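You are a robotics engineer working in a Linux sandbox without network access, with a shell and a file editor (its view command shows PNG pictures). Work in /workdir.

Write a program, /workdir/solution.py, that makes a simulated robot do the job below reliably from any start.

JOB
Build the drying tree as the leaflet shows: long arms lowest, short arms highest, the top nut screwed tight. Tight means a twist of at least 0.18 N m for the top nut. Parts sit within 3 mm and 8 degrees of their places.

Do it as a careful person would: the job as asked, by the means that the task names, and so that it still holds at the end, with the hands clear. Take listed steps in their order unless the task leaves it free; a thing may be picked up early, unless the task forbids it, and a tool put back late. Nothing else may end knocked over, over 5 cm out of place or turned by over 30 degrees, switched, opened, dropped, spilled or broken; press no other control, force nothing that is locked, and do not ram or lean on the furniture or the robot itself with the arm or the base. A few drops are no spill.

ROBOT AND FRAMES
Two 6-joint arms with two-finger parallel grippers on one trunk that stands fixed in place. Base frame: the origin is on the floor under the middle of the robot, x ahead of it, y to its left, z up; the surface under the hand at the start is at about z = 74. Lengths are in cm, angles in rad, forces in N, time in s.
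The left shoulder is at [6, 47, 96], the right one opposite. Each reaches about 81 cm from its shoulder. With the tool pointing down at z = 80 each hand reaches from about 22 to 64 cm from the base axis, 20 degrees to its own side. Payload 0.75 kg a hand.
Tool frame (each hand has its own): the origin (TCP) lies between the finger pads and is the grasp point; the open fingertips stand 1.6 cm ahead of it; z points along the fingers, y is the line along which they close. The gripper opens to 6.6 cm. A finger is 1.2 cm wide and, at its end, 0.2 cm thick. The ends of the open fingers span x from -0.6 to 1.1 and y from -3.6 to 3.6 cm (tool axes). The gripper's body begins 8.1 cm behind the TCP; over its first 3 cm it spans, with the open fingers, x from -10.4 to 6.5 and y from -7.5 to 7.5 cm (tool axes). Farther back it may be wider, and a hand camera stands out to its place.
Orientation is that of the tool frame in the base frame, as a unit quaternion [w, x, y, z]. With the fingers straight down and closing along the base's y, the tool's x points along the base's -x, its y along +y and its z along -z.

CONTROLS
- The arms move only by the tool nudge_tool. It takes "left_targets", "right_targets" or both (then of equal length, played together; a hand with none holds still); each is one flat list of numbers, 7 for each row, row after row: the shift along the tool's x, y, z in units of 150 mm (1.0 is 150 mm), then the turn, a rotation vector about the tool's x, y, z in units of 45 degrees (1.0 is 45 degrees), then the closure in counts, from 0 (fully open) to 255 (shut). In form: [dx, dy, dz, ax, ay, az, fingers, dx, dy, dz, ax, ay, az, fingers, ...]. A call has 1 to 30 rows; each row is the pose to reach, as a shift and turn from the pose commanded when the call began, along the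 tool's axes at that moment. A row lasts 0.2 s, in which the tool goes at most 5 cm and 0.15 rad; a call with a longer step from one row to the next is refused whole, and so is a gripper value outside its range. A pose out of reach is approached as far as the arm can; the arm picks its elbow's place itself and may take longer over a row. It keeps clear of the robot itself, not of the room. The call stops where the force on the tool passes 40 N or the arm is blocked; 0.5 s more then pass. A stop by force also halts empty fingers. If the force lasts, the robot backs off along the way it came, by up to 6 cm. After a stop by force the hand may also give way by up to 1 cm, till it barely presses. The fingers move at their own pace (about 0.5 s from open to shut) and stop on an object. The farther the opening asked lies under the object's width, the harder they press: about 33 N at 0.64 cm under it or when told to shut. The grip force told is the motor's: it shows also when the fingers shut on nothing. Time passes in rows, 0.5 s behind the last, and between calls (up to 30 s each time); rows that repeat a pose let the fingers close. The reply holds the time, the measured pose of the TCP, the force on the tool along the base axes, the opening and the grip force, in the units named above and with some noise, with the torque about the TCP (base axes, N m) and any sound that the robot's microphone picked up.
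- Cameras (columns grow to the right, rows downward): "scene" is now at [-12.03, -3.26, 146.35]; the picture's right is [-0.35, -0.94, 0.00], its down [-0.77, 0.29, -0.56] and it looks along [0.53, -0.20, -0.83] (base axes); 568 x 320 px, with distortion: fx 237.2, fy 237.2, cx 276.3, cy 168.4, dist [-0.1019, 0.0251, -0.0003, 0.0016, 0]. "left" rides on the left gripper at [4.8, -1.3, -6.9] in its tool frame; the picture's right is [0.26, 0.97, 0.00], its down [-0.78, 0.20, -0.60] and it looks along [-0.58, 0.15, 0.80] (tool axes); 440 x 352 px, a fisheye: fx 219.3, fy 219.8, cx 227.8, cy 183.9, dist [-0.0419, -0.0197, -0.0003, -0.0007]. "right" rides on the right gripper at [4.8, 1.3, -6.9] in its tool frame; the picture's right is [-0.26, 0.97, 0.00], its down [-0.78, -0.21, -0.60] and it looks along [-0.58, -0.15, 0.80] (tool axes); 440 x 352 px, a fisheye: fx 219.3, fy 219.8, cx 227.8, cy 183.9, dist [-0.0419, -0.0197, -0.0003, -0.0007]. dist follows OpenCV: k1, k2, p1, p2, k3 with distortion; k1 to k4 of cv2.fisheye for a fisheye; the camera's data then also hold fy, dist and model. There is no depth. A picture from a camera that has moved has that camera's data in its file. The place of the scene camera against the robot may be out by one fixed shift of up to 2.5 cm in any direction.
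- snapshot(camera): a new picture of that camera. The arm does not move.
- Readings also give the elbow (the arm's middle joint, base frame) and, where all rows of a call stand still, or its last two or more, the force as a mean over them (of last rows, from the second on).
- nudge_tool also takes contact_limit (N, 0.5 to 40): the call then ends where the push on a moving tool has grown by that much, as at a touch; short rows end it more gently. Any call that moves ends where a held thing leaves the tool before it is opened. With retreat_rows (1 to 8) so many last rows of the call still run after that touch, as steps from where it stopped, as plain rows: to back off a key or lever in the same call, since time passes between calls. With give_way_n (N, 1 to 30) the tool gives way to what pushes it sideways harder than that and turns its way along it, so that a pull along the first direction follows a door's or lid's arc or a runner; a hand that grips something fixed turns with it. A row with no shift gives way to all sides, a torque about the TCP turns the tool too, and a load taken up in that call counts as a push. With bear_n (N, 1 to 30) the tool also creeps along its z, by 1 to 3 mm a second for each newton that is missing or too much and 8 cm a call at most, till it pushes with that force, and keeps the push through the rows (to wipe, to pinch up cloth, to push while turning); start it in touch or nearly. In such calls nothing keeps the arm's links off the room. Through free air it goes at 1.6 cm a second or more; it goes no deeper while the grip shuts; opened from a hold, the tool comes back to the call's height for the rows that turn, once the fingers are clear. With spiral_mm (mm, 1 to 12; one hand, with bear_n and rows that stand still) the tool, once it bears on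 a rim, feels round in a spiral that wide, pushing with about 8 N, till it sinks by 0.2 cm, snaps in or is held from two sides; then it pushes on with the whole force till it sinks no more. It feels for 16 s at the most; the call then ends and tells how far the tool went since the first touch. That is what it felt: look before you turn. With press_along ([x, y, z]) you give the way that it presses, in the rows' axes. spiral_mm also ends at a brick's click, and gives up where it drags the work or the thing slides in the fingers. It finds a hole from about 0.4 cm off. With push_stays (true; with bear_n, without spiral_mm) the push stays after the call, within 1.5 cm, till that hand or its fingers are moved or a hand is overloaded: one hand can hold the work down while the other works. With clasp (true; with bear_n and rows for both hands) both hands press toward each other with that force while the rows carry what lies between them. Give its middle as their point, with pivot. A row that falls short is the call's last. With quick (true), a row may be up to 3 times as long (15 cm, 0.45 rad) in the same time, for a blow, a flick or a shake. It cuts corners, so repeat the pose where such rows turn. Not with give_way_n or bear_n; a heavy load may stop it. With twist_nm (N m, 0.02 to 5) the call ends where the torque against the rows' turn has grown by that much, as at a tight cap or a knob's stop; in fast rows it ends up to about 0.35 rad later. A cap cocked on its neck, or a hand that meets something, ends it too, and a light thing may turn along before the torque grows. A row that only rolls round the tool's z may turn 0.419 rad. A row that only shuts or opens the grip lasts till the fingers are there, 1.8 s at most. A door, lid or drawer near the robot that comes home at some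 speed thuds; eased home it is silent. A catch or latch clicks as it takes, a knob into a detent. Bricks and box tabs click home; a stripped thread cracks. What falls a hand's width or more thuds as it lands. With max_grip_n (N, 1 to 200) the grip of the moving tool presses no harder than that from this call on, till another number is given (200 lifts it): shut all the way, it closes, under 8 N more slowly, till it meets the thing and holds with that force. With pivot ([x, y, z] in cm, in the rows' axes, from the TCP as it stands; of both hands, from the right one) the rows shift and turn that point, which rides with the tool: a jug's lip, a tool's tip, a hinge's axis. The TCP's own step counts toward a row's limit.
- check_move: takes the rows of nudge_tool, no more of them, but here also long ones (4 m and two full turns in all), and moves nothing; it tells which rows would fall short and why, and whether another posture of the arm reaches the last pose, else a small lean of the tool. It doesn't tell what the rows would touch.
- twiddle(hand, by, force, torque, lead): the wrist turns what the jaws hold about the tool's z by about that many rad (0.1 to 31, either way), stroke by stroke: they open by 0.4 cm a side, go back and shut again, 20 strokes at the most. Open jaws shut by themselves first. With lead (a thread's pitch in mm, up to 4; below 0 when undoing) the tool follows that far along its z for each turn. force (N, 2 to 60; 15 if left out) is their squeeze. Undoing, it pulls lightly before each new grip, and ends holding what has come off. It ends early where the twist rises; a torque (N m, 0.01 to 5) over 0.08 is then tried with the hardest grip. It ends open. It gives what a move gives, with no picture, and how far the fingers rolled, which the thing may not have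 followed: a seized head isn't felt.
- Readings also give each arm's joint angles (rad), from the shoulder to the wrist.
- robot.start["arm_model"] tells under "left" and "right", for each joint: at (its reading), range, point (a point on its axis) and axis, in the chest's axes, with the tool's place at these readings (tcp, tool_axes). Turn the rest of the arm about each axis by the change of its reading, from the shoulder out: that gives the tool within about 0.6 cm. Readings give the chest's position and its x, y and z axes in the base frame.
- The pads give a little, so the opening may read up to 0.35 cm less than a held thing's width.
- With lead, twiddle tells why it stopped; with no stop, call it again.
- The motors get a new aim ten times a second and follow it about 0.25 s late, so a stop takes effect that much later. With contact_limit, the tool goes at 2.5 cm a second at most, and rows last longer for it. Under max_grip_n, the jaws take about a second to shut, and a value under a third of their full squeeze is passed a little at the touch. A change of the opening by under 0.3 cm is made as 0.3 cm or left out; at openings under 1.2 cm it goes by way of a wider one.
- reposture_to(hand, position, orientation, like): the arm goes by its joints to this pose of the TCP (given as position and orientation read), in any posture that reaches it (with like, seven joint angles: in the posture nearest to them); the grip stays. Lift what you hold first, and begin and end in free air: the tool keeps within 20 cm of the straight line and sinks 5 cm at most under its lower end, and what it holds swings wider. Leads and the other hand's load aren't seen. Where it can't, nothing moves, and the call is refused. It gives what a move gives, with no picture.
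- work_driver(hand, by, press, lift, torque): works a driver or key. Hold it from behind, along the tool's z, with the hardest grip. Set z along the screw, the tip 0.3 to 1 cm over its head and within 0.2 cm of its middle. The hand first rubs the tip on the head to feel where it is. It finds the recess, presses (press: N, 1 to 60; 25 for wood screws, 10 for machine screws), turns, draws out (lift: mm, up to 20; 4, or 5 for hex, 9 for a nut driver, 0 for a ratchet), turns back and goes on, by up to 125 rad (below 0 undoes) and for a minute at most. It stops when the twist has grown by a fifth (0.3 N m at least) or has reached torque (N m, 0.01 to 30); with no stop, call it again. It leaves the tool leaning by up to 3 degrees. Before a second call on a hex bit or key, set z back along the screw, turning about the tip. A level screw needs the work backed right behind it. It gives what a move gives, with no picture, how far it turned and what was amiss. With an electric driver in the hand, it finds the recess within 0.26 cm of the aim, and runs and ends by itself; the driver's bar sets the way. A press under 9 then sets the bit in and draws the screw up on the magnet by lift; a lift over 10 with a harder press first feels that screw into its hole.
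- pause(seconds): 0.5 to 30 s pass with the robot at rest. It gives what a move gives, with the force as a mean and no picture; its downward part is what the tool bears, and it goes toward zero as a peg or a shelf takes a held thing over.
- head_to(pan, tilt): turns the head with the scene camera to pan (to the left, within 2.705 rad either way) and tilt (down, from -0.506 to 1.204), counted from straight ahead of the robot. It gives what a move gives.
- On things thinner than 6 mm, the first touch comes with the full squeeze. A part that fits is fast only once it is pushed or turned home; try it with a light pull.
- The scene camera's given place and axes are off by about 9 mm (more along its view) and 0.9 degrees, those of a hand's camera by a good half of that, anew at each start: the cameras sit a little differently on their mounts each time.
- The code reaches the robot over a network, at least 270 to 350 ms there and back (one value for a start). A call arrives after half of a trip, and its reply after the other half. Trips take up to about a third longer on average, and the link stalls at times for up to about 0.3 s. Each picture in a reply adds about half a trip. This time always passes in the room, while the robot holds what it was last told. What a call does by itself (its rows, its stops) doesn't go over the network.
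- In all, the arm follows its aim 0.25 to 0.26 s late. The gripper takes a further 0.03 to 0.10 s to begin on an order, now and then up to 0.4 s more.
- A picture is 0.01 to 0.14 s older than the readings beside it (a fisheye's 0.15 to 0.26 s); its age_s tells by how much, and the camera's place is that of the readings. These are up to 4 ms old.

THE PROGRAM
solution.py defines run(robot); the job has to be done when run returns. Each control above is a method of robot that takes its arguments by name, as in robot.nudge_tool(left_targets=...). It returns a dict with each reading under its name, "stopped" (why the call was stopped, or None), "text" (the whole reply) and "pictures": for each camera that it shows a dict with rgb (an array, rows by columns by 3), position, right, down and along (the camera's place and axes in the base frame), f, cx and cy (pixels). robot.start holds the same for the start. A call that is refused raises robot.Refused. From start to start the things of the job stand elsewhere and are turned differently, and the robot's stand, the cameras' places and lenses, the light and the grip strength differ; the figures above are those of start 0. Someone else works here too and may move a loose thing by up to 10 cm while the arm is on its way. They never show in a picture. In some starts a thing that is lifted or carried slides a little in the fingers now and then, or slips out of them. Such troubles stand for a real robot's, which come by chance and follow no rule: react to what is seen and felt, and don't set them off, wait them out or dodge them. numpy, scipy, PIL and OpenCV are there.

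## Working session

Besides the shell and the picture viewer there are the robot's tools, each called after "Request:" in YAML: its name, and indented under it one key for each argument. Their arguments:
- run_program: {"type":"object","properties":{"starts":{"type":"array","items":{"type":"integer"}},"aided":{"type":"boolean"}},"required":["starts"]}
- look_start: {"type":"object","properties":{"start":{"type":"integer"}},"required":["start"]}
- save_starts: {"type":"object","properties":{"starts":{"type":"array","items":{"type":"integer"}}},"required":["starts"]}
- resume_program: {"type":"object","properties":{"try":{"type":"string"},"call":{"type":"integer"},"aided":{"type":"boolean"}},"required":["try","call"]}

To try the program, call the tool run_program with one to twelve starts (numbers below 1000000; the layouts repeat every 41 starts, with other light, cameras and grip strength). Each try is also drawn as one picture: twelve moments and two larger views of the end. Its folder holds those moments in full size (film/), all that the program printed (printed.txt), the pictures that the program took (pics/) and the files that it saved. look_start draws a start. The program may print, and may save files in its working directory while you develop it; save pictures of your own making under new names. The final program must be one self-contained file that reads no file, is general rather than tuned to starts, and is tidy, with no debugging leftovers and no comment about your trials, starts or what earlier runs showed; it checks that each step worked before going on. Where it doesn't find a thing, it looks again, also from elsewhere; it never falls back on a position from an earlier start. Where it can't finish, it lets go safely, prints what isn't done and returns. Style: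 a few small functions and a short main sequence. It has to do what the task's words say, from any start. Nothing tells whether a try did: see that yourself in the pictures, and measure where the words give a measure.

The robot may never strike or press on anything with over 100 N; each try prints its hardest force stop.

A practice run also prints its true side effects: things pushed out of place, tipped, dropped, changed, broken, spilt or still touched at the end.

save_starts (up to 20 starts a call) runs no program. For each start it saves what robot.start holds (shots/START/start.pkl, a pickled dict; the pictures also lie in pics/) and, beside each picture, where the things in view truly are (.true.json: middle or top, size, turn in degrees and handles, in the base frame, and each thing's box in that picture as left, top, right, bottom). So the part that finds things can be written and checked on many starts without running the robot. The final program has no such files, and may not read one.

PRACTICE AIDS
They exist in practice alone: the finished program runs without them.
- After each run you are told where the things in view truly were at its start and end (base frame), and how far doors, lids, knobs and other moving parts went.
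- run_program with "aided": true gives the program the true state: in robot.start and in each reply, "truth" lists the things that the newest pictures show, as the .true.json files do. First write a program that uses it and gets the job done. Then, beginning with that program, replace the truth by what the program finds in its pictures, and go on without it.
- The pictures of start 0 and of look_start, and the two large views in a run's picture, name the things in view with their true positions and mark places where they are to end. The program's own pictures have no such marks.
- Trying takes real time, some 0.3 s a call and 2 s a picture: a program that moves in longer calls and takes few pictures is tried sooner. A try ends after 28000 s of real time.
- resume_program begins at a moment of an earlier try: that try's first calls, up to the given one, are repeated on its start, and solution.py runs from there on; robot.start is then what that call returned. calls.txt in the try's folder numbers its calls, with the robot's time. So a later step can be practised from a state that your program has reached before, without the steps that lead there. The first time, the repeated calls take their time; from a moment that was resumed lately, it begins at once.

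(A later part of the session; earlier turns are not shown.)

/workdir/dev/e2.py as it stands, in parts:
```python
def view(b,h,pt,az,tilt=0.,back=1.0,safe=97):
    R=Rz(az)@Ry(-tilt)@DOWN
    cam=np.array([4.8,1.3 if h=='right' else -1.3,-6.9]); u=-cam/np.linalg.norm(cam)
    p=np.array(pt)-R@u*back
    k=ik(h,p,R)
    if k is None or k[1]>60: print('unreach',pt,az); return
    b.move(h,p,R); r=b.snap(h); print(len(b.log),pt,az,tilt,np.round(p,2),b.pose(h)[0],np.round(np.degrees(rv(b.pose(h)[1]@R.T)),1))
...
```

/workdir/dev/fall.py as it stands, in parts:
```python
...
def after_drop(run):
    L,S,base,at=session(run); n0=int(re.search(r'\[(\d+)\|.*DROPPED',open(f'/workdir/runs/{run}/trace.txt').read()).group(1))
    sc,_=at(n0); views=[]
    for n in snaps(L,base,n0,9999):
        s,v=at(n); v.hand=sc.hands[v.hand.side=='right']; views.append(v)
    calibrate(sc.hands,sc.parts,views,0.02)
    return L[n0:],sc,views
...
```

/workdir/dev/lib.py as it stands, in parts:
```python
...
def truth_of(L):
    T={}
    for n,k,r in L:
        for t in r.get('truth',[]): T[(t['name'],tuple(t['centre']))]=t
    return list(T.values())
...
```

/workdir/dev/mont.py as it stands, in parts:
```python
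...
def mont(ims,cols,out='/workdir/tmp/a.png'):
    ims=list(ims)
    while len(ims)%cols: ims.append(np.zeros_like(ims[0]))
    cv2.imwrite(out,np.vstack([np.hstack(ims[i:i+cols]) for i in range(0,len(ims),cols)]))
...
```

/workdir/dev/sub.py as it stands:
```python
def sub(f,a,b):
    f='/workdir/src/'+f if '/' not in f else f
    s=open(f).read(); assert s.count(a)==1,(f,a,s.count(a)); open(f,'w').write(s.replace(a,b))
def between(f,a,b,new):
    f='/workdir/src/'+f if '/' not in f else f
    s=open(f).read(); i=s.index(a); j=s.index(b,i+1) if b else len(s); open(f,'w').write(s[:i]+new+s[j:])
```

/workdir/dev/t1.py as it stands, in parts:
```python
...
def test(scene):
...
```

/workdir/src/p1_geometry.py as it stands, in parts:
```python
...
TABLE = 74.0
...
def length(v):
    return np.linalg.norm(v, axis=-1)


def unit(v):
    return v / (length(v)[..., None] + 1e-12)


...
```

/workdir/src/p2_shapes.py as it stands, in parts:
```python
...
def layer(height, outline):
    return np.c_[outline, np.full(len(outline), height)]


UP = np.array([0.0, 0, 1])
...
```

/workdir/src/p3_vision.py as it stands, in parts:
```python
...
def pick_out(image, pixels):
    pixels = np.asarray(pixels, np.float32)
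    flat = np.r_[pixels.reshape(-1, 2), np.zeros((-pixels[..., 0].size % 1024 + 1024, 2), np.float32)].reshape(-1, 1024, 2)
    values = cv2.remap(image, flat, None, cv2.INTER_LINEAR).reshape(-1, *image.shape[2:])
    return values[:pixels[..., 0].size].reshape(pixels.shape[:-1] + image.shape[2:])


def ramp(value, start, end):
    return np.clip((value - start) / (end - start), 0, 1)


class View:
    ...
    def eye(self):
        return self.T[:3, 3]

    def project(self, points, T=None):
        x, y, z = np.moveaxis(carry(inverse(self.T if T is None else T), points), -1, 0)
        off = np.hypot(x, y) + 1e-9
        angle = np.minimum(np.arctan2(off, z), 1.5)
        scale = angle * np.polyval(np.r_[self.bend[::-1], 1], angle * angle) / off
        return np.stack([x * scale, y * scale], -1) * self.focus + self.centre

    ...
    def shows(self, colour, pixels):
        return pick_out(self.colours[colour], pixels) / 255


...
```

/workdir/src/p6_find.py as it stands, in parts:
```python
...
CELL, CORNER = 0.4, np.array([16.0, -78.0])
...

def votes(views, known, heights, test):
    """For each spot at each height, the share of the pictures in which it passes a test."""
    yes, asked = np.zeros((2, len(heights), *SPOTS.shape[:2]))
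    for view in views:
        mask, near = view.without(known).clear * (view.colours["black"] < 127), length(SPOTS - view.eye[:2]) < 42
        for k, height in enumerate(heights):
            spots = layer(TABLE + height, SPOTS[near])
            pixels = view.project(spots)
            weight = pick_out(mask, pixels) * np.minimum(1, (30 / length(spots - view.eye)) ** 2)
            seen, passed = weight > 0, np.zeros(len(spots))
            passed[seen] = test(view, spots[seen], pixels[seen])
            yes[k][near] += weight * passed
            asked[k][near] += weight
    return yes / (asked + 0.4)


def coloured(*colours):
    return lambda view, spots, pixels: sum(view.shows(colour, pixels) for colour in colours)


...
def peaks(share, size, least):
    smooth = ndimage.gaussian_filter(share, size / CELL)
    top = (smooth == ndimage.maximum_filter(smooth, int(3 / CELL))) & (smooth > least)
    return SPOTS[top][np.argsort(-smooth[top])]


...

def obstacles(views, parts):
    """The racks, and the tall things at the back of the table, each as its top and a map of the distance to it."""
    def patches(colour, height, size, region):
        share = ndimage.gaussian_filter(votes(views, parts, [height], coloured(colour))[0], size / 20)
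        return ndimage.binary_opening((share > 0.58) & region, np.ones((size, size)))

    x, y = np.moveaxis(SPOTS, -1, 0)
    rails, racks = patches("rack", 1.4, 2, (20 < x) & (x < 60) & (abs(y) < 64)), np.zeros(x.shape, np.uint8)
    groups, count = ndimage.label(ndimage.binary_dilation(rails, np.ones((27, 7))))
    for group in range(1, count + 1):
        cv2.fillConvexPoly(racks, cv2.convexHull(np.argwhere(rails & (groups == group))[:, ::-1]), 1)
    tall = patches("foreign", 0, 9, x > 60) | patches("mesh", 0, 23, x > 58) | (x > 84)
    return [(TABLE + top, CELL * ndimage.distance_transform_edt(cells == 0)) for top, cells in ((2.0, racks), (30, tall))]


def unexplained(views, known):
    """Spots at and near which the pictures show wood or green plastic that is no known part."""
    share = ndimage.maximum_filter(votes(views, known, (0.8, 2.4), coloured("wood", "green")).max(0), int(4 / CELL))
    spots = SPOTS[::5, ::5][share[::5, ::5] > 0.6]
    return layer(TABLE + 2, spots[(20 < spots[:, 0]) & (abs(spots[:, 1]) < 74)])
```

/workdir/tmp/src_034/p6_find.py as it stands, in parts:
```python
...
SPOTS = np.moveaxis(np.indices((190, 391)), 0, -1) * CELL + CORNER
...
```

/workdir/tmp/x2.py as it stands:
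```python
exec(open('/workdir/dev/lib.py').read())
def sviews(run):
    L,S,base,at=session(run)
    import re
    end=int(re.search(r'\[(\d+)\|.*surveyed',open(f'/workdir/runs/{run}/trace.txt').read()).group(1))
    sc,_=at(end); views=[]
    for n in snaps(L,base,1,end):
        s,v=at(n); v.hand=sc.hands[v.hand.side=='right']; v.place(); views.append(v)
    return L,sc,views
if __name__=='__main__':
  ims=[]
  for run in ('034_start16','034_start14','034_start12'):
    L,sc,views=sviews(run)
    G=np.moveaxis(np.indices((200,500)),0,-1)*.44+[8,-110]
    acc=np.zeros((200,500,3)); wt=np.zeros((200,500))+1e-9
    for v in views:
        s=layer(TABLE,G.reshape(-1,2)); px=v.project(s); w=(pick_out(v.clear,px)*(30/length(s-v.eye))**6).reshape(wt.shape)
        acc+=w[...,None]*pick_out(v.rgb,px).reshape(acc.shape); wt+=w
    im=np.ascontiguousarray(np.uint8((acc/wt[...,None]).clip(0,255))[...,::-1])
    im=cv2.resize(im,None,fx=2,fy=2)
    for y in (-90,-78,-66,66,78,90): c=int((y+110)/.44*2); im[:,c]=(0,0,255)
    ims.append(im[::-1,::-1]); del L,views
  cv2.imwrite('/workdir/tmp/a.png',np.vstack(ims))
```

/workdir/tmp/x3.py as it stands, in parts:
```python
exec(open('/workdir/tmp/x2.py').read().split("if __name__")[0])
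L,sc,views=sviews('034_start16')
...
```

View /workdir/tmp/a.png

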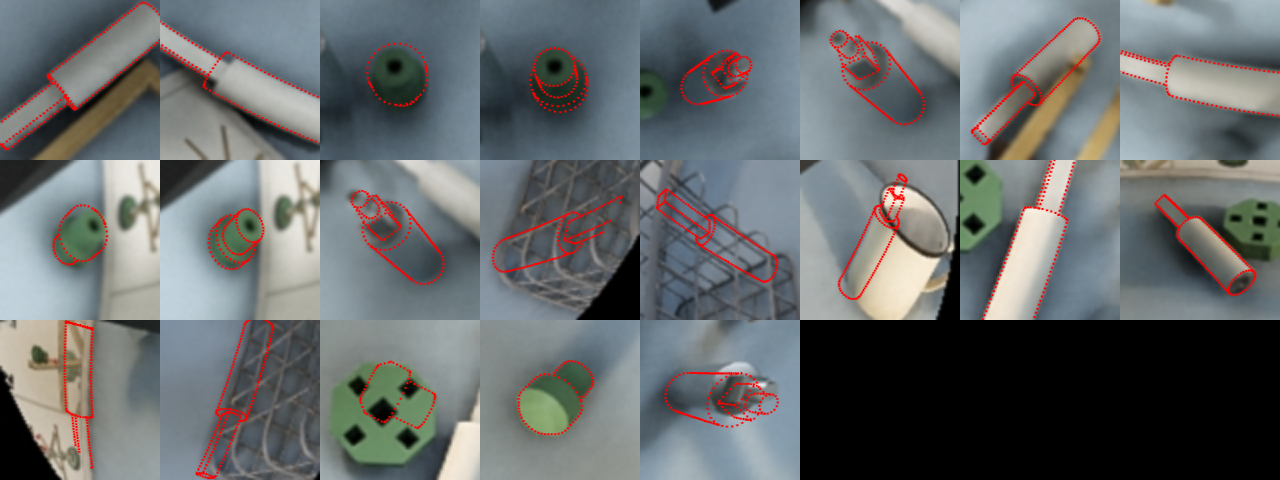

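```bash
cd /workdir && cat > dev/obs.py <<'E'
exec(open('/workdir/tmp/x2.py').read().split("if __name__")[0])
import os
def ortho(views):
    acc=np.zeros((*SPOTS.shape[:2],3)); wt=np.zeros(SPOTS.shape[:2])+1e-9
    for v in views:
        s=layer(TABLE,SPOTS.reshape(-1,2)); px=v.project(s); w=(pick_out(v.clear,px)*(30/length(s-v.eye))**4).reshape(wt.shape)
        acc+=w[...,None]*pick_out(v.rgb,px).reshape(acc.shape); wt+=w
    return np.ascontiguousarray(np.uint8((acc/wt[...,None]).clip(0,255))[...,::-1])
ims=[]
for run in sys.argv[1:]:
    L,sc,views=sviews(run); im=ortho(views); things=obstacles(views,sc.parts) if os.environ.get('NEW') else sc.things
    for (top,d),c in zip(things,((0,255,255),(0,0,255))): cv2.drawContours(im,cv2.findContours(np.uint8(d==0),cv2.RETR_LIST,cv2.CHAIN_APPROX_NONE)[0],-1,c,1)
    im=np.ascontiguousarray(im[::-1,::-1]); cv2.putText(im,run[-2:],(4,180),0,.6,(0,255,255),2); ims.append(im); del L,views
mont(ims,3)
E
cp tmp/x2.py dev/sviews.py; sed -i 's#/workdir/tmp/x2.py#/workdir/dev/sviews.py#' dev/obs.py; time python3 dev/obs.py 034_start1{1,2,3,4,5,6,7,8} 036_start{19,20,22,23,24,25}
```

```text
real	0m11.969s
user	0m11.275s
sys	0m0.762s
```

View /workdir/tmp/a.png

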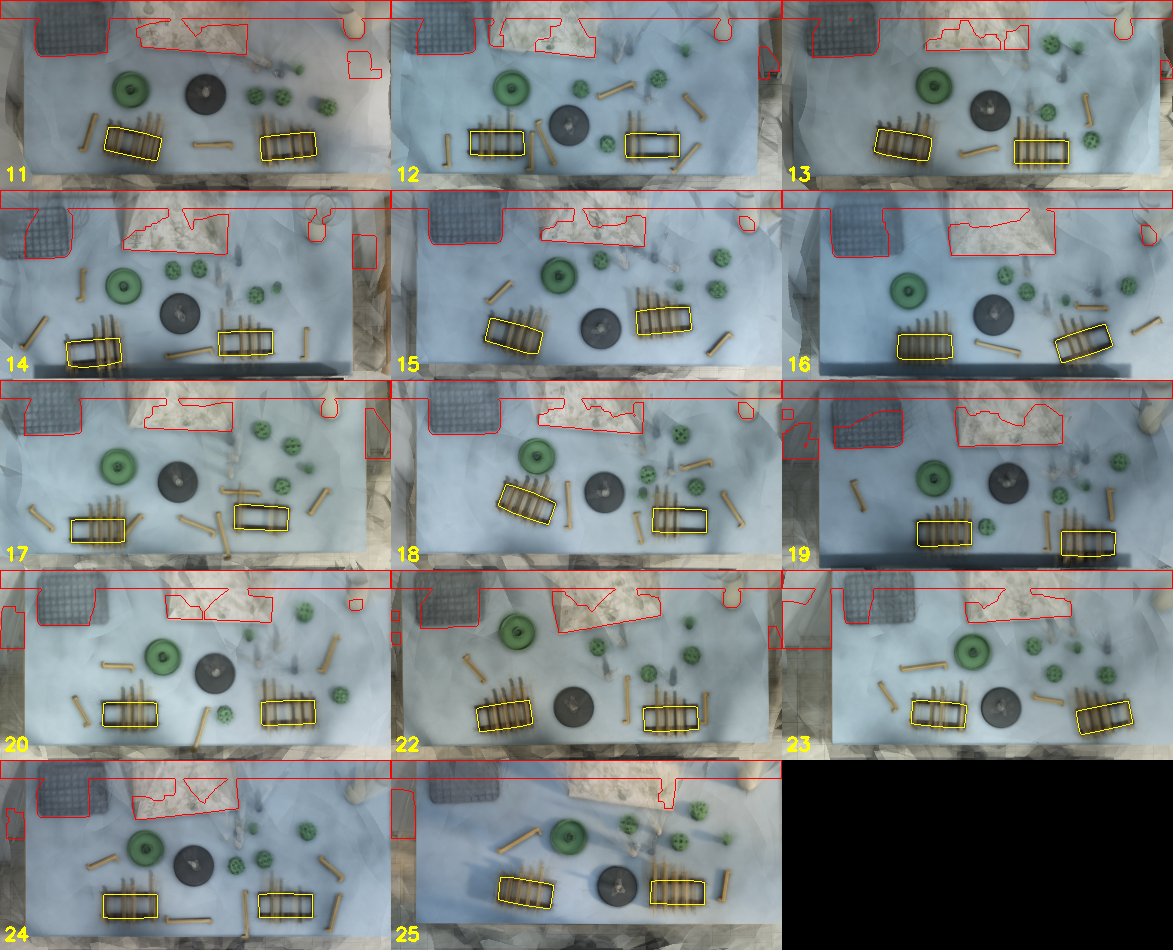

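```bash
cd /workdir && cat > tmp/x.py <<'E'
exec(open('/workdir/dev/sviews.py').read().split("if __name__")[0])
ims=[]
for run in sys.argv[1:]:
    L,sc,views=sviews(run)
    one=votes(views,sc.parts,[0],lambda v,s,p:1)[0]; asked=.4*one/(1-one)
    f=votes(views,sc.parts,[0],coloured('foreign'))[0]/(one+1e-6); m=votes(views,sc.parts,[0],coloured('mesh'))[0]/(one+1e-6)
    for a in (asked/3,f,m): ims.append(np.ascontiguousarray(cv2.applyColorMap(np.uint8(a.clip(0,1)*255),cv2.COLORMAP_VIRIDIS)[::-1,::-1][:110]))
    print(run,len(views),[h.white for h in sc.hands])
mont(ims,3)
E
python3 tmp/x.py 036_start{19,23,24,25} 034_start11
```

```text
036_start19 38 [array([118.13, 135.78, 147.73], dtype=float32), array([122.11, 136.57, 145.08], dtype=float32)]
036_start23 38 [array([169.33, 189.13, 194.61], dtype=float32), array([142.82, 155.62, 159.12], dtype=float32)]
036_start24 38 [array([141.86, 152.39, 162.15], dtype=float32), array([139.03, 153.39, 164.29], dtype=float32)]
036_start25 38 [array([137.28, 149.83, 166.61], dtype=float32), array([150.91, 152.32, 146.3 ], dtype=float32)]
034_start11 38 [array([126.3 , 134.98, 139.97], dtype=float32), array([125.13, 132.01, 133.76], dtype=float32)]
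```

View /workdir/tmp/a.png

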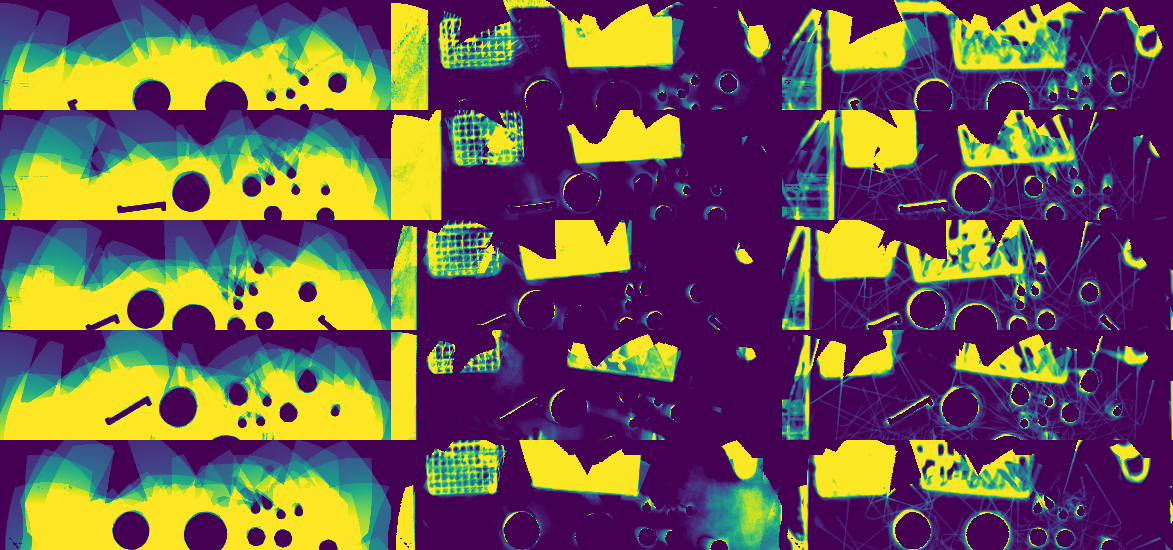

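```bash
cd /workdir && cat > tmp/e.py <<'E'
import sys; sys.path.insert(0,'/workdir/dev')
from sub import *
sub('p6_find.py','''def votes(views, known, heights, test):
    """For each spot at each height, the share of the pictures in which it passes a test."""''','''def votes(views, known, heights, test, sight=42, doubt=0.4):
    """For each spot at each height, the share of the pictures within sight in which it passes a test; less where they are few."""''')
sub('p6_find.py','view.eye[:2]) < 42','view.eye[:2]) < sight')
sub('p6_find.py','(asked + 0.4)','(asked + doubt)')
between('p6_find.py','def obstacles','def unexplained','''def obstacles(views, parts):
    """The racks, and the tall things at the back of the table, each as its top and a map of the distance to it."""
    def patches(share, size, region):
        return ndimage.binary_opening((ndimage.gaussian_filter(share, size / 20) > 0.58) & region, np.ones((size, size)))

    x, y = np.moveaxis(SPOTS, -1, 0)
    rails = patches(votes(views, parts, [1.4], coloured("rack"))[0], 2, (20 < x) & (x < 60) & (abs(y) < 70))
    (groups, count), racks = ndimage.label(ndimage.binary_dilation(rails, np.ones((27, 7)))), np.zeros(x.shape, np.uint8)
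    for group in range(1, count + 1):
        cv2.fillConvexPoly(racks, cv2.convexHull(np.argwhere(rails & (groups == group))[:, ::-1]), 1)
    foreign, mesh = (votes(views, parts, [0], coloured(colour), 62, 0.05)[0] for colour in ("foreign", "mesh"))
    groups, count = ndimage.label(patches(foreign, 9, x > 60) | patches(np.maximum(foreign, mesh), 23, x > 58))
    edged = 1 + np.flatnonzero(ndimage.mean(mesh, groups, np.arange(count) + 1) > 0.15)  # a patch of sunlight is smooth
    return [(TABLE + top, CELL * ndimage.distance_transform_edt(cells == 0))
            for top, cells in ((2.0, racks), (30, np.isin(groups, edged) | (x > 84)))]


''')
E
python3 tmp/e.py; NEW=1 python3 dev/obs.py 034_start1{1,2,3,4,5,6,7,8} 036_start{19,20,22,23,24,25}; cat > tmp/x.py <<'E'
exec(open('/workdir/dev/fall.py').read().split("if __name__")[0])
def fl(colour,lo,hi,view,spots,pixels):
    side = view.project(spots + 1.3 * unit(np.cross(UP, spots - view.eye))) - pixels
    step = [length(pick_out(view.rgb, pixels + out + 1.7 * unit(out)) - pick_out(view.rgb, pixels + out - 1.7 * unit(out))) for out in (side, -side)]
    return np.sqrt(ramp(step[0], lo, hi) * ramp(step[1], lo, hi)) * view.shows(colour, pixels)
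for s in sys.argv[1:]:
    L,sc,views=after_drop(f'036_start{s}'); P=[p for p in sc.parts if p.kind!='top post']
    c=np.array([t['centre'][:2] for t in truth_of(L) if 'top post' in t['name']][-1]); near=length(SPOTS-c)<1.6; free=obstacles(views,P)[1][1]>1.5; out=[]
    for a in (('pale',4,22),('metal',4,22),('metal',3,14)):
        V=votes(views,P,(1.5,4,6.5),partial(fl,*a)); sm=ndimage.gaussian_filter(V.mean(0)*free,.5); pk=peaks(V.mean(0)*free,.2,.1)
        out.append(f'{sm[near].max():.2f} rank {np.argmin(length(pk-c))} {V[:,near][:,sm[near].argmax()]}')
    print(s,out)
E
python3 tmp/x.py 19 20 22 23 24 25
```

```text
19 ['0.54 rank 9 [0.47 0.7  0.59]', '0.59 rank 5 [0.55 0.71 0.7 ]', '0.66 rank 6 [0.66 0.74 0.73]']
20 ['0.69 rank 1 [0.63 0.88 0.82]', '0.72 rank 1 [0.64 0.88 0.91]', '0.79 rank 0 [0.72 0.92 0.92]']
22 ['0.69 rank 0 [0.76 0.79 0.78]', '0.74 rank 0 [0.83 0.84 0.84]', '0.80 rank 0 [0.87 0.89 0.9 ]']
23 ['0.65 rank 0 [0.55 0.8  0.86]', '0.66 rank 0 [0.55 0.8  0.86]', '0.76 rank 0 [0.71 0.88 0.91]']
24 ['0.03 rank 40 [0.21 0.   0.37]', '0.03 rank 57 [0.21 0.   0.37]', '0.04 rank 58 [0.44 0.07 0.5 ]']
25 ['0.55 rank 11 [0.55 0.77 0.54]', '0.57 rank 12 [0.56 0.77 0.58]', '0.67 rank 7 [0.71 0.87 0.64]']
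```

View /workdir/tmp/a.png

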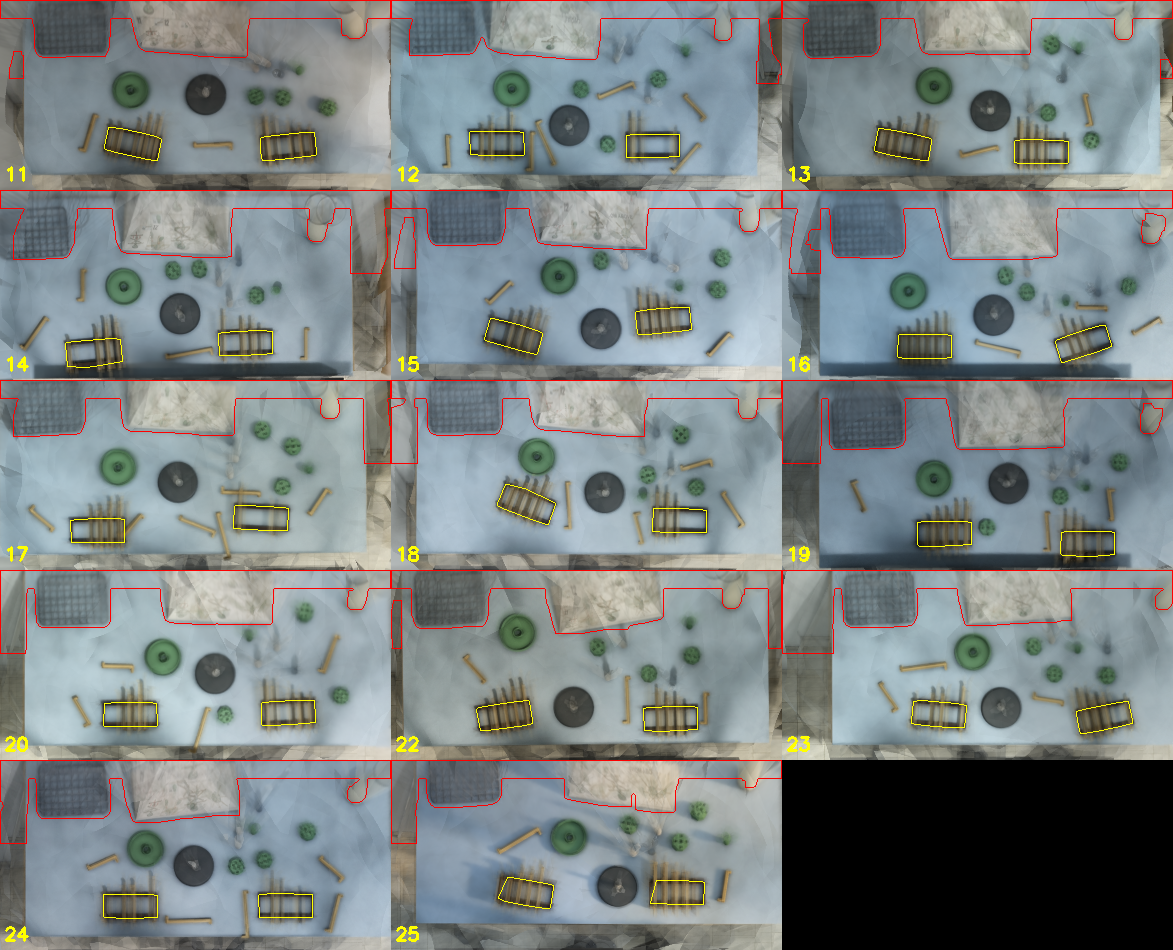

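```bash
cd /workdir && wc -l src/*.py && ls dev && cat dev/build.sh
```

```text
   135 src/p1_geometry.py
   135 src/p2_shapes.py
   245 src/p3_vision.py
   190 src/p4_hand.py
    89 src/p5_calibrate.py
   225 src/p6_find.py
   307 src/p7_scene.py
   106 src/p8a_grips.py
   339 src/p8b_handling.py
   280 src/p8c_planning.py
   105 src/p9_main.py
  2156 total
base0.py
build.sh
c1.py
c2.py
c3.py
c4.py
c5.py
c6.py
c7.py
c8.py
c9.py
calls.py
dall.sh
det.py
dims.py
drop.py
dry.py
dsum.sh
e1.py
e2.py
e3.py
e4.py
e5.py
e6.py
ev.py
fake.py
fall.py
j1.py
j2.py
j3.py
job.py
lib.py
logbot.py
maps.py
mont.py
obs.py
posts.py
res.sh
see.py
slips.py
stats.py
sub.py
sviews.py
t0.py
t1.py
t2.py
tr.sh
trace.py
vis0.py
#!/bin/bash
# dev/build.sh            -> final solution ; dev/build.sh dev/x.py -> src + dev logger + scripts (their run() wins)
cd /workdir
if [ -z "$1" ]; then cat src/p*.py > solution.py; else cat src/p*.py dev/logbot.py "$@" > solution.py; fi
python3 -m py_compile solution.py && wc -l solution.py
```

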